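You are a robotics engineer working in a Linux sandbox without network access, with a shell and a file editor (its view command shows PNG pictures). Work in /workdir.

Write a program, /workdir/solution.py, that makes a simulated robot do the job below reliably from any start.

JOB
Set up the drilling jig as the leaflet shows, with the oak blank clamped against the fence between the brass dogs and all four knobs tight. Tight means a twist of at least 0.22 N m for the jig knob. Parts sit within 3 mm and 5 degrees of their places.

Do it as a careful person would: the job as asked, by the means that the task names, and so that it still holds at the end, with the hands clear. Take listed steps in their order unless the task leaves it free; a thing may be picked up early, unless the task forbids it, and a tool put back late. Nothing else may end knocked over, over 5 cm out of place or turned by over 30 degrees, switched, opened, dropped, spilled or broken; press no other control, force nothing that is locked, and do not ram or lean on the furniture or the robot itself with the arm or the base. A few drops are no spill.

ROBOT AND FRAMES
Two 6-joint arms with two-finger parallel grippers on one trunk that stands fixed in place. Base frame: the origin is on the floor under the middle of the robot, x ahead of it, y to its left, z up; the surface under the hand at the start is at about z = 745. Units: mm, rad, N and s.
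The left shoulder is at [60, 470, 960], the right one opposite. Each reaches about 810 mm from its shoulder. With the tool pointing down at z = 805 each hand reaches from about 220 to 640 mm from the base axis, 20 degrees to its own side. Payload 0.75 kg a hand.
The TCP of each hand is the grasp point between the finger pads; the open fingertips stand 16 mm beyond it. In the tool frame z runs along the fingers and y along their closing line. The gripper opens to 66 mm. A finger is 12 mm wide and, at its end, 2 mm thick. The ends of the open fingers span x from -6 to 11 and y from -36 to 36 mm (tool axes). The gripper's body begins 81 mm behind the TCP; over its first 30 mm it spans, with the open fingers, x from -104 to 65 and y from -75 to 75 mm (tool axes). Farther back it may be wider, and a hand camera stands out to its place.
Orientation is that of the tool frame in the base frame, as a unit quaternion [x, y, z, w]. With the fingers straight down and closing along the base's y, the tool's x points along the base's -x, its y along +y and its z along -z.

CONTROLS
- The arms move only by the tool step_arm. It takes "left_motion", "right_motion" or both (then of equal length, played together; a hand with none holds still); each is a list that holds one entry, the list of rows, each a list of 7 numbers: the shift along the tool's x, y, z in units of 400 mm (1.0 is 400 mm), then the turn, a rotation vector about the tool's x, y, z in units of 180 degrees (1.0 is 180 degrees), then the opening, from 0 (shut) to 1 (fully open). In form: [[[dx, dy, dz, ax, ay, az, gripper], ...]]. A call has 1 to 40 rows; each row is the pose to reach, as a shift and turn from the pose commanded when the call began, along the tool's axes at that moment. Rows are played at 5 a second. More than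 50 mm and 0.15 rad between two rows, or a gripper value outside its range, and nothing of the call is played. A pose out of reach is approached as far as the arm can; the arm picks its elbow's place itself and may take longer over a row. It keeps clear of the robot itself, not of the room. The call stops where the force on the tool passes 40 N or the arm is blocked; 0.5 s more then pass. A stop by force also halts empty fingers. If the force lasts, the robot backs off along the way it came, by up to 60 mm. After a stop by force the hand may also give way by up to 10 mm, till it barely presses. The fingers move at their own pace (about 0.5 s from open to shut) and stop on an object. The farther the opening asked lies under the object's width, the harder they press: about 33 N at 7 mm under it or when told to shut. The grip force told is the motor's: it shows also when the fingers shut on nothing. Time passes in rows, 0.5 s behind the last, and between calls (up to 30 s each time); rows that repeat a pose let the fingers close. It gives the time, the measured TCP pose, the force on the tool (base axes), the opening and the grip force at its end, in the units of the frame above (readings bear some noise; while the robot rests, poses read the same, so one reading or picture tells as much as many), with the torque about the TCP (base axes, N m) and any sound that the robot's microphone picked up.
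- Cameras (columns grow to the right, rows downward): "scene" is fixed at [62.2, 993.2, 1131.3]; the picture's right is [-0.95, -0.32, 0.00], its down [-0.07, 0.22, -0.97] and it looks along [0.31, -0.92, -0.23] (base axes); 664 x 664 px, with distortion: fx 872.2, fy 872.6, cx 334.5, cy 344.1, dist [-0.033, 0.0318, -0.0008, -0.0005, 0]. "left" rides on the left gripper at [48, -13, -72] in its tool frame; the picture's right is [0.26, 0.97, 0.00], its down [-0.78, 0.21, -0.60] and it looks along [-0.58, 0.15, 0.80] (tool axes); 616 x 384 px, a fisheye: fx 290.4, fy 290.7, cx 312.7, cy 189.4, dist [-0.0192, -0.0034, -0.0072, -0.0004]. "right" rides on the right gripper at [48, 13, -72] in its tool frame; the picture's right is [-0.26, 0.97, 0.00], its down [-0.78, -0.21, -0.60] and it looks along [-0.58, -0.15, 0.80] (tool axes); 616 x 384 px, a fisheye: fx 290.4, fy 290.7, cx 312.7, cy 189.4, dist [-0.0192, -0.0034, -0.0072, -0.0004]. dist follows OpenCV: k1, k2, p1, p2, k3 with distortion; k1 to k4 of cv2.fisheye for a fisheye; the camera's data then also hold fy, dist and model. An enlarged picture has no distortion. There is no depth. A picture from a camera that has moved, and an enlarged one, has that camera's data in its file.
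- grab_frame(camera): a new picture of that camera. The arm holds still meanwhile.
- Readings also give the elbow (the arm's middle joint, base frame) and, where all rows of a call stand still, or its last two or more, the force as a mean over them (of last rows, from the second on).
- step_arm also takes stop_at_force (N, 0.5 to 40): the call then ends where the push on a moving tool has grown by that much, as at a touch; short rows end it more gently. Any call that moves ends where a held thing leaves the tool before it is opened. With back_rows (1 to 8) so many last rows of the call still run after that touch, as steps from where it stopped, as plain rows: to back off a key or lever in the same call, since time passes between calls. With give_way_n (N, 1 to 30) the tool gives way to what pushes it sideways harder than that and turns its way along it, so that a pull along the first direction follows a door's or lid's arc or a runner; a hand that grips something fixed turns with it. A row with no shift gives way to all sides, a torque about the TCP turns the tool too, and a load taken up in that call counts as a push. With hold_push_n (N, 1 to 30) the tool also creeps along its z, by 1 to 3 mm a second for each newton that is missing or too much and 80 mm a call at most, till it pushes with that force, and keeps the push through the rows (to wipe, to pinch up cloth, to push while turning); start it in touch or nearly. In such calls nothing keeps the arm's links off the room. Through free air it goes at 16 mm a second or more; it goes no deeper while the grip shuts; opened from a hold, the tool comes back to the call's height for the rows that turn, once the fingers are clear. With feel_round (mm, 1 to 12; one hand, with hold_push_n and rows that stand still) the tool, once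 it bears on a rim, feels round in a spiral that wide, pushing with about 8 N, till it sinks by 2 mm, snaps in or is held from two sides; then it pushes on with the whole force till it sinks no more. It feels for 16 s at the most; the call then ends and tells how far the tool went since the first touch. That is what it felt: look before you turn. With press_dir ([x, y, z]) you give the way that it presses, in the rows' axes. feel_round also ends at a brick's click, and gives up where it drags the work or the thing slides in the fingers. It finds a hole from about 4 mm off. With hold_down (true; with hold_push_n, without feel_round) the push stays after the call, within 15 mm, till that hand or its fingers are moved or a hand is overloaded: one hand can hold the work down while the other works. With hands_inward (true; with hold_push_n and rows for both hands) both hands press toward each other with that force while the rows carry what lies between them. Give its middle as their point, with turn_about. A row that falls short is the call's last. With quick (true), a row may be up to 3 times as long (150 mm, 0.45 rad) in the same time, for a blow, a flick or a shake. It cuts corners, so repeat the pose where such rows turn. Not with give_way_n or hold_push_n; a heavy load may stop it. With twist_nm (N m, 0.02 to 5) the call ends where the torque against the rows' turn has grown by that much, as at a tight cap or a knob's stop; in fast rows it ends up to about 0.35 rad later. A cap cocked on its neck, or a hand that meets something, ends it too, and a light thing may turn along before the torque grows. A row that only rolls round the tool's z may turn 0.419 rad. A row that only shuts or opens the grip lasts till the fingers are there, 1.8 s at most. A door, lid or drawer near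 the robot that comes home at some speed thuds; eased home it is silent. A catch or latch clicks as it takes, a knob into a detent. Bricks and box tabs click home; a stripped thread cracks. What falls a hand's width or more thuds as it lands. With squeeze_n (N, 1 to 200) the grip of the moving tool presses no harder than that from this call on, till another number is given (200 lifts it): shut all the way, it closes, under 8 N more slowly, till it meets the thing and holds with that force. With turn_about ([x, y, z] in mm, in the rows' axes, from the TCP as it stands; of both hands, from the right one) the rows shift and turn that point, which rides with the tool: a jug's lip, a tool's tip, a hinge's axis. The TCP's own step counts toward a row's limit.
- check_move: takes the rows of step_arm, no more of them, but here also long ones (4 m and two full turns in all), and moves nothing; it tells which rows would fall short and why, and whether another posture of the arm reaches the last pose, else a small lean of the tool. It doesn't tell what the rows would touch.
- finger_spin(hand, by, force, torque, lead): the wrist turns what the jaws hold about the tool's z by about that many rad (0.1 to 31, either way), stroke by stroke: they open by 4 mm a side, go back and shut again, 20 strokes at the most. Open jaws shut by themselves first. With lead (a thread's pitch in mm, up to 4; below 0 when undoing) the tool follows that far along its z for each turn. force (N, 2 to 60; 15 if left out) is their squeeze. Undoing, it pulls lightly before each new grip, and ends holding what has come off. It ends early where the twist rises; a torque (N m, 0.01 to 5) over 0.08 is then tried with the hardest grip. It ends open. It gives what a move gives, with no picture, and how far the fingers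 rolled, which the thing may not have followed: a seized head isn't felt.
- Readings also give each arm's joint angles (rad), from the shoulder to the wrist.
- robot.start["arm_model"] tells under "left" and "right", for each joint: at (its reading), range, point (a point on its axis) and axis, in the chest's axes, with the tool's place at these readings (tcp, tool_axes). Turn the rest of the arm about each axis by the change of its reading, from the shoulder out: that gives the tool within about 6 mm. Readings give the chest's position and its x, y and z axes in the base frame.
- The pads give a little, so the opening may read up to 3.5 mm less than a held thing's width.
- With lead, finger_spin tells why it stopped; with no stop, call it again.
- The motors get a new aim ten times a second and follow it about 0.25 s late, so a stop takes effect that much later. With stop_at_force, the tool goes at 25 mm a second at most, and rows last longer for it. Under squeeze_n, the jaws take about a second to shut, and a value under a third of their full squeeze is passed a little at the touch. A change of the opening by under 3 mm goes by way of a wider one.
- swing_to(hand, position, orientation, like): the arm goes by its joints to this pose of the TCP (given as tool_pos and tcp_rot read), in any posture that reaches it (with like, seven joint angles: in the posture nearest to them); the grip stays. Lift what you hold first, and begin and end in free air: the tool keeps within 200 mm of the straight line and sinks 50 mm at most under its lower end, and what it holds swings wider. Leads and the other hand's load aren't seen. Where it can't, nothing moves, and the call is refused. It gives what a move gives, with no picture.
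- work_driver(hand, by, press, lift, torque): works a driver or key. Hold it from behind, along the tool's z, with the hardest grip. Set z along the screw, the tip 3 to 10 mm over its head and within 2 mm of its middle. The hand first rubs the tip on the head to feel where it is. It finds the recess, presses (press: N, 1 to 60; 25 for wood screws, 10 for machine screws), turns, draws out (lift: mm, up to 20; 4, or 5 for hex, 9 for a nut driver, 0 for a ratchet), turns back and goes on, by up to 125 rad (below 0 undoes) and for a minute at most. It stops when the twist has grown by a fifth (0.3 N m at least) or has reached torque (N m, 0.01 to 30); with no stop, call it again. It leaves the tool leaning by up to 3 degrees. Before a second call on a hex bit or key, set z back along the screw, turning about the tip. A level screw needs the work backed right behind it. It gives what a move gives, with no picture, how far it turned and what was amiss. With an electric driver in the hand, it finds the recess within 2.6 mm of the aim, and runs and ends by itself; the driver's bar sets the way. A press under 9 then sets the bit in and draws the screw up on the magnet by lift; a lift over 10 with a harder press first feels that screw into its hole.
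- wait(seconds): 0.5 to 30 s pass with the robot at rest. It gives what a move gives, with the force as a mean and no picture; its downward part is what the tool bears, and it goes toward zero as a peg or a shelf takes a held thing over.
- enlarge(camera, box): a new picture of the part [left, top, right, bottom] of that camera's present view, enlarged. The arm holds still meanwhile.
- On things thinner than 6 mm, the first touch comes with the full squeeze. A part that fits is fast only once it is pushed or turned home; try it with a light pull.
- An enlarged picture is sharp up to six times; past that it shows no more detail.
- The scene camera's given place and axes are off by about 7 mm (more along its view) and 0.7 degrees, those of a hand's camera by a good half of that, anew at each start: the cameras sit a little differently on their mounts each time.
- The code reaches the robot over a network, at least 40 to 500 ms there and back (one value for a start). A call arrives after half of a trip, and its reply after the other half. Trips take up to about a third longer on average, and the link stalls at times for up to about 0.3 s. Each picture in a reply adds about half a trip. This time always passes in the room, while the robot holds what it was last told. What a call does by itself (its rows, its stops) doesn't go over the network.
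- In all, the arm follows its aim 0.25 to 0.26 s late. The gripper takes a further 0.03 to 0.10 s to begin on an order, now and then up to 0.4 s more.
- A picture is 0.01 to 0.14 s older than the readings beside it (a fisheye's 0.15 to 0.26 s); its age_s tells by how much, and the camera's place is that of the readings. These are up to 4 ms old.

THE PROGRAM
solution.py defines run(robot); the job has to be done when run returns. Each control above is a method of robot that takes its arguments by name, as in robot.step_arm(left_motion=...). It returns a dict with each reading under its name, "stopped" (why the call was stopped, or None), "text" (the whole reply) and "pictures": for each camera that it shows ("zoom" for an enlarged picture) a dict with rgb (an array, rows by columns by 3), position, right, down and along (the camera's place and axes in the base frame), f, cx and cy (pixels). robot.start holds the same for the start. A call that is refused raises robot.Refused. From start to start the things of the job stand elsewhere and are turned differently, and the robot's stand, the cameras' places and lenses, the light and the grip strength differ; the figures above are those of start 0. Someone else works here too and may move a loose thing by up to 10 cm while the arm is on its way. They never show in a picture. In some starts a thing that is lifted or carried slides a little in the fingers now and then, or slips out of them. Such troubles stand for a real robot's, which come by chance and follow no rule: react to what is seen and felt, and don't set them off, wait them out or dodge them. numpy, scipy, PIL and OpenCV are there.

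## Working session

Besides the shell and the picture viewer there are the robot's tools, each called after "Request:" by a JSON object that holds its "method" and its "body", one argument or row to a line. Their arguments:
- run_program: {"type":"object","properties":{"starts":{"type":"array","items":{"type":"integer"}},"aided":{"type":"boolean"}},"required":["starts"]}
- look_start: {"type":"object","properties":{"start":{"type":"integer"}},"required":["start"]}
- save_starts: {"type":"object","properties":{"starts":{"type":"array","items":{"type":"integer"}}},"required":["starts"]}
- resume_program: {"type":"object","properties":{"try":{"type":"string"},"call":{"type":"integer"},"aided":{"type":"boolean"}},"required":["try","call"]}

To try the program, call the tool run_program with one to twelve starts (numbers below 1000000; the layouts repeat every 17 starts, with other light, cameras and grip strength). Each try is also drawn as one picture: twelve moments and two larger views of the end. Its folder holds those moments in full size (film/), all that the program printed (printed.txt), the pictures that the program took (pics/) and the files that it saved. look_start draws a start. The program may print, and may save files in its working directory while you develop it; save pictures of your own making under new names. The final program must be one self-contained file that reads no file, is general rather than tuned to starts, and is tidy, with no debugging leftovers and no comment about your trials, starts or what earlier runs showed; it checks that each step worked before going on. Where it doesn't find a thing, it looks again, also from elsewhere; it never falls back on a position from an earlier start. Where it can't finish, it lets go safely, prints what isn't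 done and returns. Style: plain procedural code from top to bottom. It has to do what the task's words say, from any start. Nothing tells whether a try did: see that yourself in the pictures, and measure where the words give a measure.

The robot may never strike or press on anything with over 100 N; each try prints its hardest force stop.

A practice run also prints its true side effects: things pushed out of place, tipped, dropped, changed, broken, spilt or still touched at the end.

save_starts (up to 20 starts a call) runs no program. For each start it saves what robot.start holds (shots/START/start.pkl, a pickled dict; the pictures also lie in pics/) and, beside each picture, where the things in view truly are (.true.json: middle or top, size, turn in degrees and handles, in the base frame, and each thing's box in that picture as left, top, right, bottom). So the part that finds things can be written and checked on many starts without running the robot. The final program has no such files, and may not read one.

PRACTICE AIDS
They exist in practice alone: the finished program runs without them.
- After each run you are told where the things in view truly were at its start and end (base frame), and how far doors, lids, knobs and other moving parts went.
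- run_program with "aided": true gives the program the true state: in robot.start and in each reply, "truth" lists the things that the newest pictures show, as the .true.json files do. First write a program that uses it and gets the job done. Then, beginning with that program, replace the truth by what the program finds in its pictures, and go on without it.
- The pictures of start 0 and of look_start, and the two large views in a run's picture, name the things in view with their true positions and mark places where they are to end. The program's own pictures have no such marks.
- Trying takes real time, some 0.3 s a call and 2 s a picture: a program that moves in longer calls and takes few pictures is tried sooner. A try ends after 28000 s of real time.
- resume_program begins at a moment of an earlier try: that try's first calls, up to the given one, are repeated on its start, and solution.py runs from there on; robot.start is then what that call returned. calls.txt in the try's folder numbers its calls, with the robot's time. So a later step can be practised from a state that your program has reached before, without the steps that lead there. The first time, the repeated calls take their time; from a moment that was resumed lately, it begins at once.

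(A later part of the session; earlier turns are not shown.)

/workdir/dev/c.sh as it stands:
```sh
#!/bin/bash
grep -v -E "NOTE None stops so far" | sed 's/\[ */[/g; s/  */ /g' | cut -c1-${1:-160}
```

```bash
cd /workdir; for s in 58 59 60 61 62 63 64 65 67 68 69; do echo "--- $s: $(grep -c '^==' runs/031_start$s/out.txt) tries; TIGHT $(grep -c TIGHT runs/031_start$s/out.txt)"; grep -E "^(nudge|LOOKED|  not in|# .*STOPPED|  set down|  pushed|  found)" runs/031_start$s/out.txt | dev/c.sh 110 | head -14; done
```

```text
--- 58: 24 tries; TIGHT 4
 found fence [326. -186.6 756.1] tilt 3 score 0.83
 found blank [536.2 -452.8 755.8] tilt 0 score 0.99
 found insert [452.9 46.8 755.1] tilt 0 score 0.91
 found arm [439. -431.8 755.9] tilt 0 score 1.11
 found arm [369.8 -582.6 756.7] tilt 90 score 0.87
 found dog [547.9 41.8 755.7] tilt 0 score 1.10
 found dog [538.2 96.7 755.6] tilt 0 score 1.09
 found post [504.5 164.8 755.7] tilt 0 score 0.97
 found post [505.3 63.9 755.8] tilt 0 score 0.95
 found knob [335.9 -524.4 755.5] tilt 0 score 0.95
 found knob [316. -452.4 755.8] tilt 0 score 0.93
 found knob [338.2 179.3 755.6] tilt 0 score 0.83
 found knob [318. 107.3 755.9] tilt 0 score 0.82
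 found washer [304.6 37.8 764. ] tilt 0 score 0.99
--- 59: 20 tries; TIGHT 4
 found fence [372.1 -216.6 755.8] tilt 0 score 0.89
 found blank [593.7 -494. 757. ] tilt 3 score 0.86
 found insert [305.2 -76.4 754.9] tilt 0 score 0.91
 found arm [485.2 -443.5 755.2] tilt 0 score 1.10
 found arm [421.4 -633.3 750.4] tilt 12 score 1.06
 found dog [577.2 74.4 755.3] tilt 0 score 1.07
 found dog [584.7 -2.8 755.2] tilt 0 score 1.06
 found post [475.6 75. 755.3] tilt 0 score 0.97
 found post [628.2 73.2 755.6] tilt 0 score 0.96
 found knob [371.5 -497. 755.6] tilt 0 score 0.94
 found knob [393. -568.9 755. ] tilt 0 score 0.93
 found knob [382.5 135.7 755.2] tilt 0 score 0.88
 found knob [363.4 63.4 755.8] tilt 0 score 0.85
 found washer [351. -6.6 764. ] tilt 0 score 0.96
--- 60: 21 tries; TIGHT 4
 found fence [323.9 -170.1 755.5] tilt 0 score 0.89
 found blank [540.4 -449. 755.8] tilt 0 score 1.00
 found insert [483.6 61.8 755. ] tilt 0 score 0.93
 found arm [409.1 -430. 755.9] tilt 0 score 1.11
 found arm [460. -547.5 756.1] tilt 0 score 1.09
 found dog [537.2 100.8 755.4] tilt 0 score 1.09
 found dog [537.7 40.8 755.1] tilt 0 score 1.02
 found post [280. -11.5 756.2] tilt 0 score 0.96
 found post [484.9 2.3 755.5] tilt 0 score 0.94
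 found knob [349.5 -435.2 755.6] tilt 0 score 0.92
 found knob [351.8 -541.1 755.7] tilt 0 score 0.89
 found knob [353.9 183.8 755.6] tilt 0 score 0.88
 found knob [335.3 119.8 755.8] tilt 0 score 0.84
 found washer [360.6 40.1 764. ] tilt 0 score 0.98
--- 61: 25 tries; TIGHT 4
 found fence [381. -169. 755.8] tilt 1 score 0.91
 found blank [589.5 -464.6 755.4] tilt 0 score 0.84
 found insert [512.3 51.5 755.1] tilt 0 score 0.96
 found arm [586.6 -358.7 755.2] tilt 0 score 1.09
 found arm [498.4 -538.8 756.8] tilt 5 score 0.97
 found dog [597. 42.2 755.9] tilt 0 score 1.13
 found dog [597.7 102.2 755.2] tilt 0 score 1.06
 found post [559.2 15. 756.4] tilt 0 score 0.87
 found post [321.3 -108.9 755.7] tilt 0 score 0.70
 found knob [396.2 183.3 756. ] tilt 0 score 0.94
 found knob [358.1 -455. 755. ] tilt 0 score 0.91
 found knob [398.6 -522.1 755.8] tilt 0 score 0.90
 found knob [360.4 105.2 755.7] tilt 0 score 0.79
 found washer [419.9 41.6 764. ] tilt 0 score 0.97
--- 62: 17 tries; TIGHT 4
 found fence [368.7 -321.2 755.9] tilt 0 score 0.94
 found blank [585.3 -601.2 755.3] tilt 0 score 0.97
 found insert [308. -271.3 755.4] tilt 0 score 0.85
 found arm [508.1 -662.5 755.6] tilt 0 score 1.15
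 found arm [446.8 -720.4 755.5] tilt 0 score 1.07
 found dog [583.6 -51.2 756. ] tilt 0 score 1.09
 found dog [583.8 -111.2 755.7] tilt 0 score 1.05
 found post [626.2 -108. 756.6] tilt 0 score 0.98
 found post [451.4 41.8 755.9] tilt 0 score 0.95
 found knob [358.1 29.3 756.1] tilt 0 score 0.92
 found knob [363.2 -41.5 756.2] tilt 0 score 0.90
 found knob [364.5 -601.6 755.5] tilt 0 score 0.88
 found knob [384.8 -673.5 755.4] tilt 0 score 0.81
 found washer [350.4 -111.2 764. ] tilt 0 score 0.99
--- 63: 22 tries; TIGHT 4
 found fence [319.6 -170.7 755.6] tilt 0 score 0.92
 found blank [532.7 -452.2 755.6] tilt 0 score 1.00
 found insert [412.2 32.4 755.2] tilt 0 score 0.78
 found arm [457.8 -432.1 755.7] tilt 0 score 1.11
 found arm [401.8 -431.7 755.4] tilt 0 score 1.11
 found dog [536.6 97.7 755.7] tilt 0 score 1.09
 found dog [536.3 37.7 755.3] tilt 0 score 1.03
 found post [441.5 184.4 756.1] tilt 0 score 0.97
 found post [244. 178. 745.4] tilt 0 score 0.93
 found knob [312.5 -450.7 755.8] tilt 0 score 0.98
 found knob [317. 109.4 755.7] tilt 0 score 0.97
 found knob [355.3 175. 755.9] tilt 0 score 0.95
 found knob [332.1 -523.1 755.5] tilt 0 score 0.88
 found washer [303.7 39.6 764. ] tilt 0 score 0.98
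--- 64: 20 tries; TIGHT 4
 found fence [321. -69.9 755.2] tilt 0 score 0.98
 found blank [536.1 -350. 756.2] tilt 0 score 0.99
 found insert [451.3 149.9 755.2] tilt 0 score 0.92
 found arm [461.3 -330.1 756.2] tilt 0 score 1.15
 found arm [405.5 -330.3 755.5] tilt 0 score 1.12
 found dog [555.8 152.7 755.7] tilt 0 score 1.11
 found dog [536.3 199.9 755.9] tilt 0 score 1.02
 found post [268.6 268.3 756.1] tilt 0 score 1.05
 found post [553.6 307.9 756.4] tilt 0 score 0.96
 found knob [316.5 210.3 755.7] tilt 0 score 0.92
 found knob [336.3 -422.1 755.4] tilt 0 score 0.90
 found knob [336.6 282.2 755.8] tilt 0 score 0.89
 found knob [316.4 -350. 755. ] tilt 0 score 0.88
 found washer [303.5 140.4 764. ] tilt 0 score 0.98
--- 65: 21 tries; TIGHT 4
 found fence [375.8 -221.2 755.8] tilt 0 score 0.91
 found blank [589.7 -502.6 755.4] tilt 1 score 0.97
 found insert [528.2 3.6 755.2] tilt 0 score 0.98
 found arm [387.2 -649.2 744.7] tilt 0 score 1.09
 found arm [487.1 -629. 754.3] tilt 9 score 1.06
 found dog [593.2 -13.3 755.1] tilt 0 score 1.08
 found dog [611.9 45.9 755.2] tilt 1 score 1.07
 found post [436.2 41.8 755.5] tilt 0 score 1.03
 found post [292.7 -70.8 745.1] tilt 0 score 0.96
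 found knob [369. -501.1 755.5] tilt 0 score 0.92
 found knob [354.6 145.6 755.4] tilt 0 score 0.91
 found knob [388.7 -573.4 755.2] tilt 0 score 0.91
 found knob [372.7 58.4 755.7] tilt 0 score 0.90
 found washer [359.2 -11.5 764. ] tilt 0 score 0.98
--- 67: 19 tries; TIGHT 4
 found fence [366. -70.4 755.4] tilt 0 score 0.92
 found blank [565.3 -333.8 755.7] tilt 0 score 0.94
 found insert [302.5 26.2 755.1] tilt 0 score 0.87
 found arm [451.2 -330.5 755.8] tilt 0 score 1.10
 found arm [312.5 -325.7 755.4] tilt 0 score 1.06
 found dog [579.6 200.4 755.7] tilt 0 score 1.08
 found dog [580.1 140.5 755.2] tilt 0 score 1.07
 found post [557.4 263.2 756. ] tilt 0 score 1.00
 found post [523.4 119.1 755.5] tilt 0 score 0.98
 found knob [370.5 -357.9 755.7] tilt 0 score 0.92
 found knob [382.8 -422.7 755.3] tilt 0 score 0.88
 found knob [359.6 209. 756.1] tilt 0 score 0.87
 found knob [344.1 291.8 756.1] tilt 0 score 0.80
 found washer [402.8 139.5 764. ] tilt 0 score 1.00
--- 68: 23 tries; TIGHT 4
 found fence [324.9 -168.6 755.9] tilt 0 score 0.89
 found blank [543.1 -447.6 755.2] tilt 0 score 0.94
 found insert [453.4 51.9 755.3] tilt 0 score 0.83
 found arm [417.4 -456.3 755.7] tilt 0 score 1.14
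 found arm [375.1 -588.8 744.8] tilt 0 score 0.93
 found dog [538.4 102.3 755.6] tilt 0 score 1.10
 found dog [538.3 42.5 756.3] tilt 0 score 1.08
 found post [530.8 167.3 756.3] tilt 0 score 0.98
 found post [390.7 194.2 756.6] tilt 0 score 0.94
 found knob [322.3 -448.8 755.3] tilt 0 score 0.91
 found knob [332.7 192.8 756.4] tilt 0 score 0.91
 found knob [318.4 110.8 756.3] tilt 0 score 0.86
 found knob [358.5 -517.8 756.3] tilt 0 score 0.85
 found washer [361.8 41.2 764. ] tilt 0 score 0.98
--- 69: 23 tries; TIGHT 4
 found fence [369. -223.4 755.7] tilt 0 score 0.89
 found blank [594.2 -517.2 755.6] tilt 0 score 0.79
 found insert [503.7 -7.2 756.9] tilt 4 score 0.85
 found arm [504.4 -486.5 755.7] tilt 0 score 1.13
 found arm [448.3 -485.6 755.6] tilt 0 score 1.09
 found dog [587.3 29.6 755.2] tilt 1 score 1.05
 found dog [603.5 -33.3 755.3] tilt 0 score 1.03
 found post [577. 161. 756.8] tilt 0 score 1.02
 found post [611.7 113.5 756.2] tilt 0 score 0.98
 found knob [390.5 128.1 756.5] tilt 0 score 0.90
 found knob [359.1 -503.9 755.1] tilt 0 score 0.88
 found knob [380.1 55.4 756.3] tilt 0 score 0.88
 found knob [373.5 -595. 755.4] tilt 0 score 0.81
 found washer [411. -14.2 764. ] tilt 0 score 0.94
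```

```bash
cd /workdir; for s in 58 59 60 61 62 63 64 65 66 67 68 69; do echo "--- $s"; awk '/^==/{on=1} on' runs/031_start$s/out.txt | grep -E "^(==|nudge|LOOKED|  not in|# .*STOPPED|  set down|  pushed|  found|  refused|  lost)" | awk '/^==/{k=$2; if($0~/staged/) k=k"*"; printf "%s ", k; next} {printf "{%s} ", substr($0,1,60)}' | sed 's/  */ /g'; echo; done
```

```text
--- 58
insert fence washer washer knob { found knob [400.7 82.9 755.6] tilt 0 score 0.94} {LOOKED knob True last [318. 107.3 755.9] calls 5 17s truth } knob knob dog* { set down [277.2 -36.4 756. ] [ 0.7 -0.9 -1.7 -0.2 -0.3 -0.} dog dog* { set down [277.2 83.6 756. ] [-1. 0.2 -0.8 0. 0.3 -0.} dog blank { pushed right tilt 0 by 26.2 [23.3 3.2 1.7] [-10.5, -5.7,} { pushed right tilt 0 by 14.8 [11.1 0.7 -0.4] [-10.9, -6.5,} post post* { set down [277.2 8.6 756. ] [ 2.8 2.2 -1.4 0.5 -0.3 0.} post arm arm* { set down [310.9 -68.5 765.2] [-2. 1.3 -0.8 0.7 -0.1 -0.} arm washer washer knob* { set down [277.2 -36.4 756. ] [ 0.9 -1.1 -1.3 -0.2 -0.2 -0.} knob knob {# 931 STOPPED stopped in row 11 (right hand): the held thing} { found knob [ 420.3 -426.1 755.9] tilt 0 score 0.96} {LOOKED knob True last [ 445.7 -341.9 866.9] calls 4 5s trut} knob 
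--- 59
insert fence washer washer knob knob dog* { set down [403.7 -34.5 756. ] [-1. 0.6 -1.9 0.2 0.2 -0.} dog dog* { set down [373.7 -64.5 756. ] [ 2. 1.2 -1.3 0.4 0.1 0.} dog blank { pushed right tilt 0 by 23.6 [21.6 3. 1.9] [-4.2, -0.8, } post post* { set down [373.7 -79.5 756. ] [ 2. 1.3 -0.8 -0.1 0.2 0.} post arm arm washer washer knob knob 
--- 60
insert* { set down [411.4 -57.6 786. ] [ 1.2 -2.5 -1.6 -0.2 -0.1 0.} insert fence washer washer knob knob dog* { set down [279.3 -64.3 756. ] [ 0.1 -0. -1.1 -0.1 -0. -0.} dog dog* { set down [ 279.3 -109.3 756. ] [ 0.1 0.3 -1.5 0.2 -0. } dog blank { pushed right tilt 0 by 24.3 [20.3 4.3 0.7] [-9.1, -5.0, } { pushed right tilt 0 by 9.9 [ 5.7 0.2 -1.2] [-9.5, -4.8, 2} post post arm arm washer washer knob* { set down [279.3 -49.3 756. ] [ 0.9 1.1 -0.9 0.2 -0.3 -0.} knob knob 
--- 61
insert* { set down [470.1 -56.4 786. ] [ 2.2 0.2 -1.3 0.1 -0.2 0.} insert fence {# 120 STOPPED stopped in row 30 (right hand): the held thing} { found fence [ 482.8 -149.7 787. ] tilt 0 score 0.76} {LOOKED fence True last [ 547.2 -155.6 879.8] calls 4 15s tr} fence { not in [-1.7 51.3]} { found fence [693.2 -96.5 760.6] tilt 36 score 0.57} { found fence [ 600.6 -126.1 816.9] tilt 12 score 0.91} {LOOKED fence True last [ 601.2 -166.2 847.2] calls 12 46s t} fence washer washer knob knob dog* { set down [336.7 -5.7 756. ] [ 2.4 0.2 -2. 0.2 0.1 0.} dog dog* { set down [336.7 -5.7 756. ] [ 2.1 0.6 -0.9 0.2 0.1 0.} dog blank { pushed right tilt 0 by 26.5 [23.1 4.3 3.4] [-8.4, -4.6, } { pushed right tilt 0 by 16.2 [12.2 2.6 2.6] [-13.2, -7.8,} { pushed right tilt 0 by 12.9 [7.8 3.4 0.1] [-13.4, -6.8, 4.} post post arm arm arm arm washer washer knob* { set down [336.7 -35.7 756. ] [ 0.2 -0.4 -1. 0.3 -0.1 0.} knob knob 
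--- 62
insert fence { found fence [ 590. -321.1 818.2] tilt 0 score 0.92} {LOOKED fence True last [ 589.8 -321.4 817.8] calls 4 17s tr} washer washer knob knob dog dog blank { pushed right tilt 0 by 28.5 [25.9 0.9 -0.1] [-11.6, -2.3,} post post arm arm washer washer knob knob 
--- 63
insert fence washer washer knob knob dog* { set down [276.1 10.6 756. ] [-1.3 1.1 -0.3 0.5 0.3 -0.} dog { found dog [490.2 -81.9 788.1] tilt 34 score 0.79} {LOOKED dog True last [492.9 -82. 784.9] calls 4 9s truth []} {nudge dog 3.3871213492375696 [-0.5 0.9 0. ] 823.4161396200} { pushed right tilt 8 by 20.0 [-9. 16.5 -1.4] [-3.0, -3.3, } { found dog [490.3 -82.1 787.6] tilt 34 score 0.77} {LOOKED dog True last [480.3 -64.5 788.1] calls 4 9s truth []} dog* { set down [ 381.1 -544.4 756. ] [ 2.8 0.4 -1.2 -0.2 -0.9 } dog dog* { set down [ 276.1 -109.4 756. ] [ 2.4 1.5 -1.5 0.2 -0. } dog blank { not in [-6. 12.1]} { pushed right tilt 0 by 27.6 [24.6 3.9 1.2] [-8.9, -4.6, } { pushed right tilt 0 by 12.6 [ 8.5 0.6 -0.1] [-13.3, -8.5,} post post arm arm washer washer knob* { set down [276.1 -34.4 756. ] [ 1.9 1.3 -0.9 0.1 -0.2 -0.} knob knob 
--- 64
insert* { set down [388.3 68.7 786. ] [ 0. -0.6 -0.7 -0.2 -0.2 -0.} insert fence washer washer { found washer [ 341. -242.5 756. ] tilt 0 score 0.70} {LOOKED washer True last [ 334.8 -235.8 772.8] calls 4 13s t} washer knob knob dog dog* { set down [320.5 -70.4 756. ] [ 0.3 2.8 -3.8 0.3 0.1 -0.} dog blank { pushed right tilt 8 by 24.7 [18.7 7.5 2.7] [-8.3, -6.4, } { pushed right tilt 8 by 17.1 [10.1 3.2 0.7] [-11.2, -10.7} { pushed right tilt 8 by 12.3 [ 5. 2. -0.4] [-14.3, -13.5} post post arm arm washer washer knob knob 
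--- 65
insert* { set down [ 458.1 -222. 786. ] [-1.2 1.4 -0.9 0.2 1. } insert { found insert [ 453.7 -215.9 785.1] tilt 0 score 0.91} {LOOKED insert True last [ 455.2 -221. 785.7] calls 4 13s t} insert fence washer washer knob knob dog* { set down [375.5 -42.5 756. ] [ 0.8 0.3 -0.6 0.1 0.1 -0.} dog dog* { set down [ 375.5 -177.5 756. ] [-0.2 -0.4 -0.1 0.1 -0.4 } dog blank { pushed right tilt 0 by 26.4 [23.2 4.5 1.1] [-8.6, -3.4, } { pushed right tilt 0 by 9.9 [6.2 1.4 1.6] [-11.6, -5.6, 4.3} post post arm arm { not in [6.4 0.7]} washer washer knob knob 
--- 66
insert fence { not in [49.1 27.6]} { found fence [ 587.3 -144. 818.4] tilt 2 score 0.72} {LOOKED fence True last [ 587.8 -118.3 818.2] calls 4 14s tr} fence 
--- 67
insert fence washer washer knob knob dog dog* { set down [320.1 -9.3 756. ] [ 1.5 0.7 0.1 -0.1 -0.6 -0.} dog {# 550 STOPPED stopped in row 8 (right hand): the held thing } { found dog [322.3 -13.2 755.9] tilt 0 score 1.13} {LOOKED dog True last [348.5 -25.6 873.8] calls 6 20s truth [} dog blank { pushed right tilt 15 by 27.4 [24.6 6.5 0.8] [-8.7, -5.6,} post post arm arm washer washer { pushed right tilt 15 by 8.6 [6.8 2.1 0.7] [-8.4, -6.7, 2.8} knob knob 
--- 68
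insert fence washer washer knob knob { found knob [ 284.7 -491.2 755.5] tilt 0 score 0.95} {LOOKED knob True last [ 322.3 -448.8 755.3] calls 4 9s trut} knob dog* { set down [296.6 -78.9 756. ] [ 0.1 2.7 -2.5 0.2 0.1 0.} dog dog* { set down [326.6 11.1 756. ] [ 0.6 -2. 0.6 -0.2 0. -0.} dog blank { pushed right tilt 0 by 26.5 [22.7 3.6 0.8] [-9.4, -4.0, } { pushed right tilt 0 by 12.3 [7.4 0.2 0.4] [-11.0, -7.2, 4.} post post* { set down [326.6 11.1 756. ] [ 2.4 0.8 -0.2 -0.1 0.1 -0.} post arm arm {# 730 STOPPED stopped in row 1 (right hand): the force on th} { found arm [ 378.4 -585.8 745.3] tilt 0 score 0.98} {LOOKED arm True last [ 375.2 -589. 744.6] calls 4 11s trut} {nudge arm 0.7926406669004235 [ 0. -1. 0.] 756.3745956684452} { pushed right tilt 0 by 20.0 [ 2.7 -18. -0.3] [-3.0, 3.4} { found arm [ 378.2 -602.1 745.4] tilt 0 score 1.05} {LOOKED arm True last [ 378.7 -605.8 745.3] calls 4 12s trut} arm washer washer knob* { set down [281.6 -33.9 756. ] [ 0.3 1.3 -0.8 0.4 0. -0.} knob knob 
--- 69
insert* { set down [ 459.8 -113.2 786. ] [-0.4 2. -0.7 0.1 0.1 } insert fence {# 148 STOPPED stopped in row 8 (right hand): the held thing } { found fence [ 366.3 -221.8 755.4] tilt 0 score 0.91} {LOOKED fence True last [ 472. -203.5 879.6] calls 4 19s tr} fence washer washer knob knob dog dog* { set down [326.2 -45.7 756. ] [ 0.3 0.4 -0.4 0.3 0. 0.} dog blank { pushed right tilt 0 by 25.8 [22.3 2.4 -0.6] [-9.5, -4.2, } { pushed right tilt 0 by 9.9 [ 4.3 -0.6 -1.7] [-15.6, -6.9, } post* { set down [326.2 -45.7 756. ] [ 0.3 -0.2 0.7 -0.3 0.2 0.} post post* { set down [326.2 -45.7 756. ] [ 2.6 0.2 0. -0.1 -0.1 0.} post arm arm washer { found washer [ 332.6 -487.1 756. ] tilt 0 score 0.69} {LOOKED washer True last [ 329.3 -479.6 770.7] calls 4 9s tr} washer washer knob knob 
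```

```bash
cd /workdir; cat src/p6.py
```

```text
# ---------------------------------------------------------------- handling

SHOULDER_ONLY = np.eye(6)[1]


def joints_along(h, poses):
    """Joint targets for poses near by, without those that are out of reach or beyond the wrist's stop."""
    targets = [ARMS[h]['q']]
    for q in (joints_near(h, T) for T in poses):
        if q is not None and np.abs(q - targets[-1]).max() < 2.5:
            targets.append(q)
    return targets[1:] or targets


def line_to(h, T):
    """Joint targets along the straight line to a pose near by."""
    start = true_pose(h)
    d = gap(start, T)
    count = int(length(d[:3]) / 15 + length(d[3:]) / 0.15) + 1
    return joints_along(h, [pose(start[:3, 3] + d[:3] * s, rot(d[3:] * s) @ start[:3, :3]) for s in np.arange(1, count + 1) / count])


def move_to(h, T, pace, **options):
    return not drive(h, line_to(h, T), pace, **options)['stopped']


def lever(h, point):
    """How a point of the tool moves, and how the tool turns, with each joint."""
    T, J = chain(h, ARMS[h]['q'], True)
    return np.vstack([J[:3] + np.cross(J[3:].T, T[:3, :3] @ point).T, J[3:]])


def miss_below(h, T, point):
    """By how much a point would miss its place in T if the shoulder alone lowered it, and that shoulder angle."""
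    now, arc = true_pose(h), lever(h, point)[:, 1]
    miss = np.r_[apply(T, point) - apply(now, point), gap(now, T)[3:]]
    return miss - arc * miss[2] / arc[2], miss[2] / arc[2]


def wrist_step(h, point, miss):
    L, weight = lever(h, point), np.array([1, 1, 0, 15, 15, 80])
    L = L - np.outer(L[:, 1], L[2]) / L[2, 1]
    return np.r_[0, 0, 0, np.linalg.lstsq(L[:, 3:] * weight[:, None], miss * weight, rcond=None)[0]]


def poise(h, T, point, height, pace):
    """Go to where the shoulder alone would lower the tool by height onto T."""
    q = joints_near(h, T)
    if q is not None:
        move_to(h, true_pose(h, q + SHOULDER_ONLY * height / lever(h, point)[2, 1]), pace)


def line_up(h, T, point, within, turn_within=0.02):
    """The big joints stick and jump, so the wrist does the fine aiming over T."""
    for _ in range(6):
        miss, fall = miss_below(h, T, point)
        if length(miss[:2]) > 3.5 or length(miss[3:5]) > 0.03 or fall < 0.003:
            poise(h, T, point, 12, 4.0)
            poise(h, T, point, 6, 2.0)
        elif length(miss[:2]) > within or abs(miss[5]) > turn_within:
            drive(h, [ARMS[h]['q'] + wrist_step(h, point, miss)], 1.0)
        else:
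            break


def shoulder(h, angle, pace=2.0):
    return drive(h, [ARMS[h]['q'] + angle * SHOULDER_ONLY], pace, free=False)


def dab(h, T, point, push=0.011):
    """Lower the tool onto T by the shoulder, and on by an angle that presses with a few newtons."""
    return shoulder(h, miss_below(h, T, point)[1] + push)


def stir(h, T, point, radius, turn, phase):
    """Keep pressing and rub the point round its place in T."""
    arm, miss = ARMS[h], miss_below(h, T, point)[0]
    ring = [np.r_[radius * size * rot((phase + k * 1.1) * Z) @ X, 0, 0, turn * np.sin(1.9 * k + phase)]
            for k, size in enumerate([0.4, 0.6, 0.8, 1, 1, 1, 1, 1, 0.7, 0.5, 0])]
    commands = np.array(lead(h, arm['q'], [arm['q'] + wrist_step(h, point, miss + step) for step in ring], 9.0)[0])
    commands[:, 1] = arm['command'][1] + 0.002
    return send(h, commands)


def set_fingers(h, opening, rows=4, **options):
    arm = ARMS[h]
    send(h, [arm['q'] + arm['lag'][:, 0]] * rows, float(np.clip(opening, 0, FULL_OPENING)), **options)
    return arm['width']


def holding(h):
    arm = ARMS[h]
    return -5 < arm['width'] - arm['held']['width'] < 3.5


def held_pose(h):
    return true_pose(h) @ ARMS[h]['held']['grip']


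def widest_opening(part, T, width):
    """Share the free room round the part between the inside and the outside of the fingers."""
    heights = height_map(things(part))
    for extra in (14, 11, 8, 6):
        if headroom(widened(heights, extra // 2 - 1), apply(T, fingers(width + extra))) > 0.5:
            return min(width + extra, FULL_OPENING)
    return width + 4


def withdraw(h, opening=FULL_OPENING):
    """Draw the fingers out backwards, and rise."""
    T = true_pose(h)
    back = Z - T[:3, 2]
    move_to(h, shifted(T, back / length(back) * 22), 7.0, free=False)
    move_to(h, shifted(T, back / length(back) * 22 + 26 * Z), 13.0, opening=opening, rest=2)


def lose(part, T):
    """Note that a part is not at T, where it was thought to be."""
    part.update(pose=None, home=None, last=T)
    for arm in ARMS.values():
        if arm['held'] is part:
            arm['held'] = None


def find_again(part, T, view):
    """The pose of a part that is to be picked up, from a close view; None if it is not there."""
    kind, others = part['kind'], things(part)
    spread = (4, 4, 1, 1, 1, 4 if SHAPES[kind]['period'] or abs(T[2, 2]) < 0.5 else 0.01)
    fits = [fit(kind, T, [view], spread, (10, 7, 4, 3, 2, 2), others, by_colour=2)]
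    if fits[0]['match'] < 0.85:
        fits += [fit(kind, shifted(T, [dx, dy, 0]), [view], spread, (7, 4, 3, 2, 2), others) for dx, dy in product((0, -4, 4), repeat=2)]
    if kind == 'arm':
        fits += [fit(kind, f['pose'] @ spin(np.pi), [view], spread, (4, 3, 2, 2), others) for f in fits]
    found = max(fits, key=lambda f: f['match'] * f['good'])
    fill = filled(kind, found['pose'], [view], others)
    WORLD['log'].append(('pick', view, kind, found))  # dev
    print('pick', kind, view['hand'], 'tilt %.0f' % np.degrees(np.arccos(-view['tool'][2, 2])), T[:3, 3], gap(T, found['pose'])[:3], 'match %.2f seen %.2f fill %.2f' % (found['match'], found['seen'], fill))  # dev
    there = belief(kind, found['match'], fill * 2.2) > 0.52 or (kind == 'washer' and found['match'] > 0.7)
    return found['pose'] if there else None


def pick(plan):
    """Look at the part once more from close by, grasp it and lift it clear."""
    part, h, G, width = plan['part'], plan['hand'], plan['grasp']['pose'], plan['grasp']['width']
    arm = ARMS[h]
    part['failed'].append(plan['key'])
    if not travel(h, shifted(plan['source'] @ G, 48 * Z), FULL_OPENING):
        return False
    found = find_again(part, plan['source'], look(h))
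    if found is None:
        WORLD['refuted'].append((part['kind'], middle_of(part['kind'], part['pose'])))
        lose(part, part['pose'])
        return False
    part['pose'], T = found, found @ G
    if length(gap(found, plan['source'])[3:]) > 2:
        return False
    move_to(h, shifted(T, 22 * Z), 13.0, opening=widest_opening(part, T, width))
    poise(h, T, 10 * Z, 6, 4.0)
    line_up(h, T, 10 * Z, 1.0, 0.03)
    for _ in range(2):
        if miss_below(h, T, 10 * Z)[1] > 0.002:
            dab(h, T, 10 * Z, 0.0)
    miss = apply(T, 10 * Z) - apply(true_pose(h), 10 * Z)  # dev
    opening = arm['opening']
    if plan['grasp'].get('scrapes') or miss_below(h, T, 10 * Z)[1] > 0.006:
        dab(h, T, 10 * Z, 0.012 * plan['grasp'].get('scrapes', 0))
        send(h, [arm['command']] * 5, 0)
    else:
        set_fingers(h, 0, 5)
    grip = inv(true_pose(h)) @ part['pose']
    grip[1, 3] -= apply(grip, apply(G, 12 * Z))[1]
    width = width if plan['grasp']['exact'] else float(np.clip(arm['width'] + 1, width - 5, width + 3))
    part.update(grip=grip, settled=grip, width=width, last=part['pose'], pose=None)
    arm['held'] = part
    print('  miss', miss, apply(T, 10 * Z) - apply(true_pose(h), 10 * Z), 'width', arm['width'])  # dev
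    if holding(h):
        move_to(h, shifted(true_pose(h), 30 * Z), 10.0, free=False)
    if not holding(h):
        lose(part, part['last'])
        set_fingers(h, opening)
        withdraw(h)
    return arm['held'] is part


def let_go(h, spare=4.0):
    """Open the fingers a little and draw them out."""
    part, T = ARMS[h]['held'], held_pose(h)
    if holding(h):
        part['pose'], ARMS[h]['held'] = T, None
    else:
        lose(part, T)
    set_fingers(h, part['width'] + spare)
    withdraw(h)


def measure_grip(h, view):
    """Correct where the held part sits in the fingers from a picture of it: near where it settled there,
    unless the picture clearly shows that it has slid or swung."""
    part, tool, others = ARMS[h]['held'], view['tool'], things()
    kind, reaches = part['kind'], (8, 6, 4, 3, 2, 2)
    spread = (2, 0.7, 0.6, 1.2, 1.2, 1.5) if kind in ('dog', 'post') else (2, 0.7, 1.5, 1.5, 3, 1.5)
    found = fit(kind, tool @ part['settled'], [view], spread, reaches, others, tool)
    if found['match'] < 0.8:
        starts = [tool @ about(8 * Z, [dx, 0, dz, 0, swing, 0]) @ part['settled']
                  for dx, dz, swing in product((-5, 0, 5), (-4, 0, 5), (-0.3, -0.12, 0, 0.12, 0.3))]
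        other = max((fit(kind, T, [view], (3, 1, 3, 2, 6, 2), reaches, others, tool) for T in starts), key=lambda f: f['good'] * f['match'])
        print('  regrip? %.2f %d -> %.2f %d' % (found['match'], found['good'], other['match'], other['good']), gap(found['pose'], other['pose']) * [1, 1, 1, 57, 57, 57])  # dev
        if other['match'] > max(found['match'] + 0.15, 0.65) and other['good'] > max(1.15 * found['good'], 18):
            found, part['settled'] = other, inv(tool) @ other['pose']
    WORLD['log'].append(('grip', view, kind, found))  # dev
    print('  grip', gap(part['grip'], inv(tool) @ found['pose']) * [1, 1, 1, 57, 57, 57], 'match %.2f good %d' % (found['match'], found['good']))  # dev
    part['grip'] = inv(tool) @ found['pose']


def fits_there(h, T):
    """Whether the arm reaches T with the gripper's body clear."""
    return joints_for(h, T) is not None and headroom(height_map(things()), apply(T, BODY)) > 2


def move_plate(T):
    """Note the plate's new place, and with it that of all that is on it."""
    WORLD['plate']['pose'] = pose([*T[:2, 3], MAT], rot(heading(T) * Z))
    for part in mounted():
        part['pose'] = WORLD['plate']['pose'] @ part['home']


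def in_the_way():
    return things(WORLD['plate']) + [(arm['held']['kind'], held_pose(h)) for h, arm in ARMS.items() if arm['held']]


def measure_plate(view):
    """The plate's pose as this view shows it, or None if it is not where it was. The fence, once on, shows it too."""
    plate, riders = WORLD['plate'], [('fence', part['home']) for part in mounted() if part['kind'] == 'fence']
    found = fit('plate', plate['pose'], [view], (1.3, 1.3, 0.8, 0.2, 0.2, 0.5), (8, 5, 3, 2, 2), in_the_way(), riders=riders)
    WORLD['log'].append(('plate', view, 'plate', found))  # dev
    print('  plate', gap(plate['pose'], found['pose']) * [1, 1, 1, 57, 57, 57], 'match %.2f good %d' % (found['match'], found['good']), np.sqrt(np.diag(found['covariance']))[:3])  # dev
    if found['match'] < 0.5:
        return None
    move_plate(found['pose'])
    return found['pose']


def follow_plate(view):
    """Fit the plate where it was, or else some centimetres from there, with all that is on it."""
    best, held = dict(match=-1, good=1), [(arm['held']['kind'], held_pose(h)) for h, arm in ARMS.items() if arm['held']]
    for dx, dy, turn in sorted(product((0, -14, 14, -28, 28), (0, -14, 14, -28, 28), (0, -0.07, 0.07)), key=length):
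        if best['match'] < 0.75:
            T = WORLD['plate']['pose'] @ pose([dx, dy, 0], rot(turn * Z))
            found = fit('plate', T, [view], (5, 5, 1, 0.25, 0.25, 2), (12, 8, 5, 3, 2, 2), [(p['kind'], T @ p['home']) for p in mounted()] + held)
            best = max(best, found, key=lambda f: f['match'] * f['good'])
    return best


def overview(h):
    """Measure the whole plate, and the fence on it, from farther away; returns the view."""
    plate = WORLD['plate']
    for yaw in (0.0, 0.6, -0.6):
        centre = apply(plate['pose'], [0, 0, 30])
        view = inspect(h, centre, 250 + 100 * abs(yaw), yaw) or views_of([centre], 300, yaw)[0]
        found = follow_plate(view)
        WORLD['log'].append(('over', view, 'plate', found))  # dev
        print('  overview', gap(plate['pose'], found['pose']) * [1, 1, 1, 57, 57, 57], 'match %.2f good %d' % (found['match'], found['good']))  # dev
        found = found if found['match'] > 0.6 else search_plate(view)
        if found:
            break
    else:
        raise GaveUp('the plate is not to be seen')
    move_plate(found['pose'])
    for part in mounted():
        if part['kind'] == 'fence':
            fence = fit('fence', found['pose'] @ part['home'], [view], (1, 1, 0.2, 0.1, 0.1, 0.5), (5, 3, 2, 2), things(part, plate))
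            print('  fence', gap(part['home'], inv(found['pose']) @ fence['pose']) * [1, 1, 1, 57, 57, 57], 'match %.2f' % fence['match'])  # dev
            part['home'] = inv(found['pose']) @ fence['pose']
    return view


def set_down(h, spot, lands):
    """Lower the held part to a pose from which it comes to rest as lands, and let it go.
    If it has swung too far in the fingers for that, it is let go as it hangs."""
    part = ARMS[h]['held']
    planned = spot @ GRASPS[part['kind']][part['failed'][-1][1]]['pose']
    travel(h, shifted(planned, 30 * Z))
    if holding(h):
        measure_grip(h, look(h))
        T, points = spot @ inv(part['grip']), part_points(part['kind'])
        if not fits_there(h, T):
            T = shifted(planned, (apply(spot, points)[:, 2].min() - apply(planned @ part['grip'], points)[:, 2].min()) * Z)
        poise(h, T, part['grip'][:3, 3], 6, 5.0)
        dab(h, T, part['grip'][:3, 3], 0.005)
    print('  set down', spot[:3, 3], gap(spot, held_pose(h)) * [1, 1, 1, 57, 57, 57])  # dev
    let_go(h, 8.0)
    if part['pose'] is not None:
        part['pose'] = pose([*part['pose'][:2, 3], lands[2, 3]], lands[:3, :3])


def shed(h):
    """The part has tipped over between the fingers: let it fall from low over a free spot, leaning so that it lands flat."""
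    part = ARMS[h]['held']
    kind, key, maps = part['kind'], part['failed'][-1], clearance_maps(things())
    holds = [hold for spot in free_spots(kind, pose(), maps, 30) for hold in holds_at(kind, shifted(spot, 14 * Z), maps, [key]).values()]
    if holds:
        spot = min(holds, key=lambda hold: hold[0])[1]
        travel(h, spot @ spin(0.4, X) @ GRASPS[kind][key[1]]['pose'])
    let_go(h, 8.0)


# ---------------------------------------------------------------- putting parts in

# free: where the part is let go, from its home; stages: how far above that it meets an edge, how
# widely it is stirred and turned there to find its way in, and the height to which it then goes down
FITS = {
    'insert': dict(free=(0, 0, 9), stages=[(9, 1.2, 0.012, 0)]),
    'fence': dict(free=(0, 0, 0), stages=[(49, 1.0, 0.008, 0)]),
    'blank': dict(free=(-20, 0, 8), stages=[(12, 1.2, 0.01, 0)]),
    'arm': dict(free=(0, 0, 0), stages=[(27, 1.3, 0, 15), (9, 0, 0.035, 0)]),
    'dog': dict(free=(0, 0, 0), stages=[(18, 1.3, 0, 0)]),
    'post': dict(free=(0, 0, 0), stages=[(18, 1.3, 0, 0)]),
    'washer': dict(free=(0, 0, 4.5), stages=[(8.5, 1.2, 0, 0)]),
    'knob': dict(free=(0, 0, 11), stages=[(0, 1.2, 0, None)]),
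}


def end_heights(h, seat):
    """How high the ends of the held part's underside are over its seat."""
    _, _, half_x, half_y, _, _ = SHAPES[ARMS[h]['held']['kind']]['solids'][0]
    return apply(held_pose(h), np.outer([-0.8, 0.8], X) * half_x * bool(half_y))[:, 2] - seat[2, 3]


def height_over(h, seat):
    return end_heights(h, seat).max()


def has_sunk(h, seat, level, enough):
    """Whether the pressed part has passed the edge at that level; in doubt it is pressed on from where it is."""
    if level - enough < height_over(h, seat) < level - 1.8:
        shoulder(h, 0.01)
    return height_over(h, seat) < level - enough


def find_way_in(h, seat_of, level, radius, turn, down_to):
    """Dab the part onto its seat, and then all round it, until it sinks past the edge at that level and on down to a height."""
    part, seat, enough = ARMS[h]['held'], seat_of(False), 3.0 if down_to is None else 4.0
    for attempt in range(12):
        if attempt:
            shoulder(h, -0.015, 3.0)
        if attempt % 2 == 1 and holding(h):
            seat = seat_of(True)
        wide, phase = np.sqrt(max(attempt - 1, 0)) * 0.6, 2.4 * attempt
        aim = seat @ pose(wide * radius * rot(phase * Z) @ X, rot(wide * turn * np.sin(1.7 * phase) * Z))
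        T, foot = shifted(aim @ inv(part['grip']), level * Z), part['grip'][:3, 3]
        if not holding(h) or not fits_there(h, T):
            return False
        line_up(h, T, foot, 0.5, turn / 2 or 0.03)
        before = miss_below(h, T, foot)[0]  # dev
        r = dab(h, T, foot)
        if height_over(h, seat) > level - 0.3:
            r = dab(h, T, foot, 0.016)
        print('  dab', attempt, 'aim', gap(seat, aim)[[0, 1, 5]] * [1, 1, 57], 'poised', -before[[0, 1, 3, 4, 5]] * [1, 1, 57, 57, 57], 'landed', (gap(seat, held_pose(h)) - level * np.r_[Z, 0, 0, 0]) * [1, 1, 1, 57, 57, 57], 'F', r[h + '_ft_force'][2])  # dev
        if not has_sunk(h, seat, level, enough):
            r = stir(h, T, foot, radius, turn, phase)
            print('    stirred', (gap(seat, held_pose(h)) - level * np.r_[Z, 0, 0, 0]) * [1, 1, 1, 57, 57, 57], 'F', r[h + '_ft_force'][2])  # dev
            if not has_sunk(h, seat, level, enough):
                continue
        if down_to is None or sink(h, seat, down_to) < max(down_to + 5, level - 9):
            return holding(h)
        print('  not in', end_heights(h, seat))  # dev
        move_to(h, shifted(true_pose(h), (level + 2 - end_heights(h, seat).min()) * Z), 4.0, free=False)
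    return False


def sink(h, seat, level):
    """Lower the part step by step to a height over its seat, stirring it where it sticks; returns the height reached.
    A long part may only have tipped in the fingers, with one end caught, which a picture shows."""
    part, stuck = ARMS[h]['held'], 0
    while stuck < 3 and holding(h):
        now, before = held_pose(h), height_over(h, seat)
        height = max(level - 1.5 * (level == 0), before - 10)
        T = pose([*(now[:2, 3] + seat[:2, 3]) / 2, seat[2, 3] + height], seat[:3, :3]) @ inv(part['grip'])
        move_to(h, T, 3.5, free=False)
        print('  sink', (gap(seat, held_pose(h)) - level * np.r_[Z, 0, 0, 0]) * [1, 1, 1, 57, 57, 57], 'F', WORLD['robot'].log[-1]['r'][h + '_ft_force'])  # dev
        if height_over(h, seat) < level + 2.5:
            break
        if height_over(h, seat) > before - 3:
            stuck += 1
            stir(h, true_pose(h), part['grip'][:3, 3], 0.8, 0, stuck)
    if SHAPES[part['kind']]['solids'][0][3] and holding(h):
        measure_grip(h, look(h))
        print('  ends', end_heights(h, seat) - level)  # dev
    return height_over(h, seat)


def seat_finder(plan):
    """A function that gives the pose at which the part is to be let go, if asked from a new picture."""
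    h, relative, plates = plan['hand'], inv(WORLD['plate']['pose']) @ plan['target'], [WORLD['plate']['pose']]

    def seat_of(anew):
        if anew:
            view = look(h)
            measure_grip(h, view)
            found = measure_plate(view)
            WORLD['plate']['astray'] = found is None
            plates.append(WORLD['plate']['pose'] if found is None else found)
        return plates[-1] @ relative
    return seat_of


def approach(plan, seat_of):
    """Carry the part over its place, measure both and come down close."""
    h, part = plan['hand'], plan['part']
    level, relative = FITS[part['kind']]['stages'][0][0], inv(WORLD['plate']['pose']) @ plan['target']
    for attempt in range(2):
        if attempt:
            overview(h)
        if not travel(h, shifted(WORLD['plate']['pose'] @ relative @ inv(part['grip']), (level + 22) * Z)) or not holding(h):
            return False
        seat = seat_of(True)
        if not WORLD['plate']['astray']:
            break
    poise(h, shifted(seat @ inv(part['grip']), level * Z), part['grip'][:3, 3], 6, 3.5)
    return holding(h)


def put_in(plan):
    """Bring the held part to its seat; says whether it is there, ready to be let go."""
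    h, kind, seat_of = plan['hand'], plan['part']['kind'], seat_finder(plan)
    if not approach(plan, seat_of):
        return False
    if kind == 'knob':
        return start_thread(h, seat_of)
    return all(find_way_in(h, seat_of, *stage) for stage in FITS[kind]['stages'])


# shifts (x, z) and turns from a place, from which fits begin when a part is checked there
CHECKS = {'insert': [(0, 0, 0)], 'washer': [(0, 0, 0), (0, 2.5, 0)],
          'knob': list(product([0], (0, -2.5, 2.5), (0, 0.35, -0.35))),
          'blank': list(product((0, -4, -8), (0, 4), (0, 0.06, -0.06)))}


def see_at(part, place, view):
    """Fit a part near a place on the plate; the result's pose is in the plate's frame.
    In its pocket the insert shows as an inlay, outlined all round by a dark gap."""
    kind, plate = part['kind'].replace('insert', 'inlay'), measure_plate(view)
    plate = WORLD['plate']['pose'] if plate is None else plate
    play = {'blank': 4.0, 'knob': 1.5}.get(kind, 0.6)
    fits = [fit(kind, plate @ shifted(place, [dx, 0, dz]) @ spin(turn), [view], (play, play, 3, 2, 2, 20 if kind == 'knob' else 2),
                (8, 5, 3, 2, 2), things(part), plate) for dx, dz, turn in CHECKS.get(part['kind'], [(0, dz, 0) for dz in (0, 4, 8, 13, 19)])]
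    found = max(fits, key=lambda f: f['match'] * min(f['good'], 25))
    fill = 1.0 if kind == 'washer' else filled(kind, found['pose'], [view], things(part))
    WORLD['log'].append(('home', view, kind, found))  # dev
    print('  home', gap(place, inv(plate) @ found['pose']) * [1, 1, 1, 57, 57, 57], 'match %.2f good %d fill %.2f' % (found['match'], found['good'], fill))  # dev
    sight = view['camera'][:3, 3] - apply(found['pose'], 40 * Z)
    vague = kind in ('dog', 'post') and (length(sight[:2]) < 0.33 * sight[2] or found['good'] < 16)
    sure = found['match'] * min(1.0, fill / 0.45) > 0.52 and found['good'] > 10 and not vague
    return dict(found, pose=inv(plate) @ found['pose'], world=found['pose'], sure=sure)


def check_at(h, part, place):
    """The fit of a part near a place on the plate, from here or else from other sides; None if it is not there."""
    found = see_at(part, place, look(h))
    for yaw in (0.0, 0.7, -0.7):
        if not found['sure']:
            for view in views_of([apply(WORLD['plate']['pose'], place[:3, 3] + 15 * Z)], 170, yaw, 15 if not yaw else 5):
                found = see_at(part, place, view)
    return found if found['sure'] else None
```

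```bash
cd /workdir; for s in 62 66 61; do echo "--- $s"; awk '/^== fence/{on=1} /^== washer/{on=0} on' runs/031_start$s/out.txt | grep -v "^    stirred" | dev/c.sh 130 | head -$([ $s = 66 ] && echo 16 || echo 75); done
```

```text
--- 62
== fence [70. 0. 30.] right cost 0.4 call 99 198.0
pick fence right tilt 0 [368.7 -321.2 755.9] [-0.1 0.5 -0.4] match 1.00 seen 0.61 fill 1.00
 miss [-1.3 -0.7 0.5] [-1.4 -0.3 0.8] width 27.7
 grip [0.4 -0.4 -0.5 -0.6 -0. -0. ] match 1.00 good 75
 plate [0. -0.4 0.1 -0.1 -0.1 -0. ] match 0.98 good 95 [0.1 0.1 0.3]
 dab 0 aim [0. 0. 0.] poised [0.5 -0.5 -0. -0.1 -0.2] landed [0.8 -0.6 -4.5 -0.1 -0. 0. ] F -0.3
 sink [1.5 -0.5 35.1 -0.1 0. 0. ] F [-0.8, 0.5, 0.9]
 sink [1.9 -0.6 31.9 -0.1 -0.1 -0. ] F [-0.2, -0.2, 11.5]
 sink [2.1 -0.6 31.8 -0.1 -0.3 0. ] F [-1.6, 0.1, 14.1]
 sink [2. -0.4 31.7 0.1 -0.4 -0. ] F [-0.7, -0.1, 14.5]
 sink [2.2 -0.4 31.7 0.1 -0.6 0. ] F [-1.9, -0.4, 15.1]
 grip [-0.6 0.2 -0.1 -0.3 -0.1 0.1] match 0.93 good 71
 ends [31.5 31.7]
 plate [-0.1 -0.1 0.3 0. -0. -0. ] match 0.99 good 94 [0.1 0.2 0.3]
 home [1.5 0. 6.5 0.9 1. -0. ] match 0.47 good 38 fill 1.00
 plate [0.4 0.4 0. 0.1 -0.1 0. ] match 1.00 good 121 [0.1 0.1 0.1]
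 home [-0. 0. -2.1 0.7 -0.1 0.7] match 0.44 good 56 fill 0.25
 plate [-0.1 0.1 0.2 0. -0. -0. ] match 0.92 good 154 [0.1 0.1 0.1]
 home [-0.1 -0.1 -1.3 -0.4 -1.6 -0.5] match 0.45 good 62 fill 0.14
 plate [0. -0.2 0. 0. -0.1 0. ] match 1.00 good 124 [0.1 0.1 0.2]
 home [-0.3 0.1 -1.7 1.5 -0.1 1.3] match 0.42 good 44 fill 0.20
 found fence [590. -321.1 818.2] tilt 0 score 0.92
LOOKED fence True last [589.8 -321.4 817.8] calls 4 17s truth []
 plate [-0.1 -0.1 0.1 0.1 -0. -0. ] match 1.00 good 82 [0.1 0.1 0.2]
 home [1. -0.1 31.9 0.1 0.1 0. ] match 0.97 good 124 fill 1.00
 pressed right proud 32.1 [-0.7 -0.3 -21.9] [-0.4, 0.9, 1.9]
 plate [0.2 0.2 0.3 0. -0. 0. ] match 0.97 good 35 [0.2 0.1 0.3]
 home [0.6 -0.4 0. 0.3 -0. 0.2] match 0.99 good 126 fill 1.00
 overview [-0.2 0.1 -0.2 0.1 -0.1 0. ] match 1.00 good 170
 fence [0.7 -0. 0. 0. -0. 0. ] match 1.00
--- 66
== fence [70. 0. 30.] right cost 3.6 call 86 176.6
pick fence right tilt 29 [368. -118.5 756.3] [-2.2 -2.6 -1.5] match 0.96 seen 0.56 fill 1.00
 miss [0.2 -0.7 -0.5] [0.1 -0.9 -0.6] width 27.3
 grip [-0.4 0.3 -1.1 -0.9 -0.1 0.5] match 0.93 good 51
 plate [0.1 0.1 0.3 -0. -0. 0. ] match 1.00 good 120 [0.1 0.2 0.3]
 dab 0 aim [0. 0. 0.] poised [-0.3 -0.8 0.1 0.3 0.2] landed [1.5 -0.6 -0.5 0.2 0.3 0.1] F 7.2
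 grip [0.3 -0.1 -0.1 0.1 0.4 -0.2] match 0.89 good 48
 plate [0.1 -0.2 0.5 -0.1 -0.1 -0. ] match 1.00 good 120 [0.1 0.2 0.2]
 dab 1 aim [0. 0. 0.] poised [0.1 -1.3 -0.1 0.3 0.1] landed [3.3 -0.5 -0.5 0.1 0.1 -0.1] F 10.0
 dab 2 aim [0.6 0.1 0.3] poised [-0.5 -0.1 -0.2 -0.1 0.2] landed [2.1 0.1 -0.4 0. -0.1 0.5] F 4.0
 grip [-0.3 -0.1 0.1 0.3 0.3 -0.2] match 0.98 good 50
 plate [0.1 0.1 0.3 -0. -0.1 0. ] match 1.00 good 119 [0.1 0.2 0.3]
 dab 3 aim [-0.7 0.5 -0.1] poised [-0.1 -0.4 -0.1 0.1 0.1] landed [0.7 0.6 -0.1 -0.1 0.2 -0. ] F 4.0
 dab 4 aim [0.2 -1. -0.3] poised [-0.4 -0.1 -0.5 0.8 0.2] landed [1.7 -0.6 -0.5 -0.4 0.8 -0. ] F 9.1
 grip [-0.1 0. -0.1 0.2 -0.1 0. ] match 0.94 good 50
 plate [-0. -0. 0.5 -0. -0.1 0. ] match 1.00 good 120 [0.1 0.2 0.2]
--- 61
== fence [70. 0. 30.] right cost 2.6 call 110 225.7
pick fence right tilt 19 [381. -169. 755.8] [0. -0.2 -0.3] match 1.00 seen 0.67 fill 1.00
 miss [0.6 0.4 1.4] [0.5 0.4 1.3] width 27.4
# 120 STOPPED stopped in row 30 (right hand): the held thing left the tool; the commanded pose is now the measured one stopped in 
 found fence [482.8 -149.7 787. ] tilt 0 score 0.76
LOOKED fence True last [547.2 -155.6 879.8] calls 4 15s truth []
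== fence [70. 0. 30.] right cost 3.0 call 126 258.6
pick fence right tilt 22 [482.8 -149.7 787. ] [1.7 -1.6 -0.1] match 0.77 seen 0.59 fill 1.00
 miss [1. 0.5 1.2] [1. 0.5 1.2] width 27.7
 grip [0.8 0.4 0.6 0.2 0.2 -0.2] match 0.80 good 49
 plate [1.2 1.7 -0.2 0. -0.1 -0.1] match 0.94 good 82 [0.2 0.3 0.4]
 dab 0 aim [0. 0. 0.] poised [-0.3 -0.8 -0.4 0.2 0.1] landed [-1. -1.9 -3.5 -0.5 0.2 0.1] F 1.5
 sink [1.3 -0.8 39. 0.2 -0.5 0.1] F [5.8, 1.7, 0.6]
 sink [3.1 -0.4 34.7 0.2 -0.6 -0.1] F [-4.4, -2.0, 2.6]
 sink [3.2 0.3 25.6 0.2 -0.2 0. ] F [-8.6, -2.5, 1.2]
 sink [3.4 0. 23.3 0.5 -0.4 0.2] F [3.5, 0.0, 10.5]
 sink [3.9 0.2 23.4 0.6 -0.4 0.3] F [-2.1, -2.2, 8.7]
 sink [4.1 0.1 23.3 0.7 -0.5 0.2] F [3.2, -0.9, 11.2]
 regrip? 0.42 28 -> 0.78 61 [0.1 6. -1. 9.3 0.6 0.3]
 grip [-6.3 -0.2 2.2 -0. -11.6 0.9] match 0.78 good 61
 ends [-1.7 51.3]
 not in [-1.7 51.3]
 regrip? 0.71 55 -> 0.73 57 [0. 5. 1.8 -0. -0.6 -0.1]
 grip [0.3 -0.1 -0.1 0.2 -0. -0.1] match 0.71 good 55
 plate [-0.1 0.3 -0.5 0. -0.1 -0. ] match 0.96 good 89 [0.2 0.3 0.4]
 plate [-0.6 -1. -0.5 -0. -0.1 0.1] match 0.93 good 113 [0.2 0.3 0.4]
 home [-0.5 0.1 21. 1.1 0. -1. ] match 0.49 good 40 fill 1.00
 plate [-0. -1.2 -0.5 -0.1 -0.1 -0. ] match 0.69 good 135 [0.1 0.1 0.1]
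 home [0.3 -0.2 8.7 -2.2 -0.2 -1.2] match 0.24 good 35 fill 0.62
 plate [0. -0.1 -0.6 -0.1 -0.1 -0. ] match 0.73 good 138 [0.1 0.1 0.2]
 home [0.1 -0. -3.2 -1.3 1.4 -0.8] match 0.22 good 24 fill 0.60
 found fence [693.2 -96.5 760.6] tilt 36 score 0.57
 found fence [600.6 -126.1 816.9] tilt 12 score 0.91
LOOKED fence True last [601.2 -166.2 847.2] calls 12 46s truth []
== fence [70. 0. 30.] right cost 3.2 call 185 364.6
pick fence right tilt 42 [600.6 -126.1 816.9] [-1. 2.1 0.8] match 0.96 seen 0.56 fill 0.98
 miss [1.2 1.8 1.9] [1.2 2. 2. ] width 27.4
 grip [1.1 -0. 0.2 -0.2 -0. -0.2] match 0.98 good 55
 plate [-0.5 0.9 -0.6 0. -0.1 -0. ] match 0.94 good 98 [0.2 0.3 0.4]
 dab 0 aim [0. 0. 0.] poised [-0.3 -0.2 -0.1 -0. -0.1] landed [-0.8 -0.4 -1.3 -0.3 0.1 -0.1] F 3.6
 sink [0.7 0.4 33.6 0.1 -0.4 -0. ] F [2.0, 1.1, 0.2]
 sink [1.9 1. 30. 0.4 -0.6 0.1] F [-1.5, -0.5, 2.9]
 sink [0.5 0.3 14.4 -0. -0.2 0.2] F [0.9, 0.2, 0.6]
 sink [0.5 0.5 6.2 -0. -0.2 0.2] F [-1.9, -0.4, -0.1]
 sink [0.5 0.5 1.1 0. -0.2 0.2] F [0.6, 0.3, 0.6]
 grip [-0.5 0. 0. 0.5 -0.5 -0. ] match 0.81 good 47
 ends [0.7 3.2]
 plate [0.1 -0.4 -0.9 -0.1 -0.1 0. ] match 0.99 good 109 [0.1 0.2 0.1]
 home [-0.1 -0.1 -0.7 0.6 2.1 -0. ] match 0.88 good 67 fill 0.96
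 overview [0. 0.4 -0.9 0. 0.1 0.1] match 0.97 good 167
 fence [0.1 0. -0. 0. -0. -0.2] match 1.00
```

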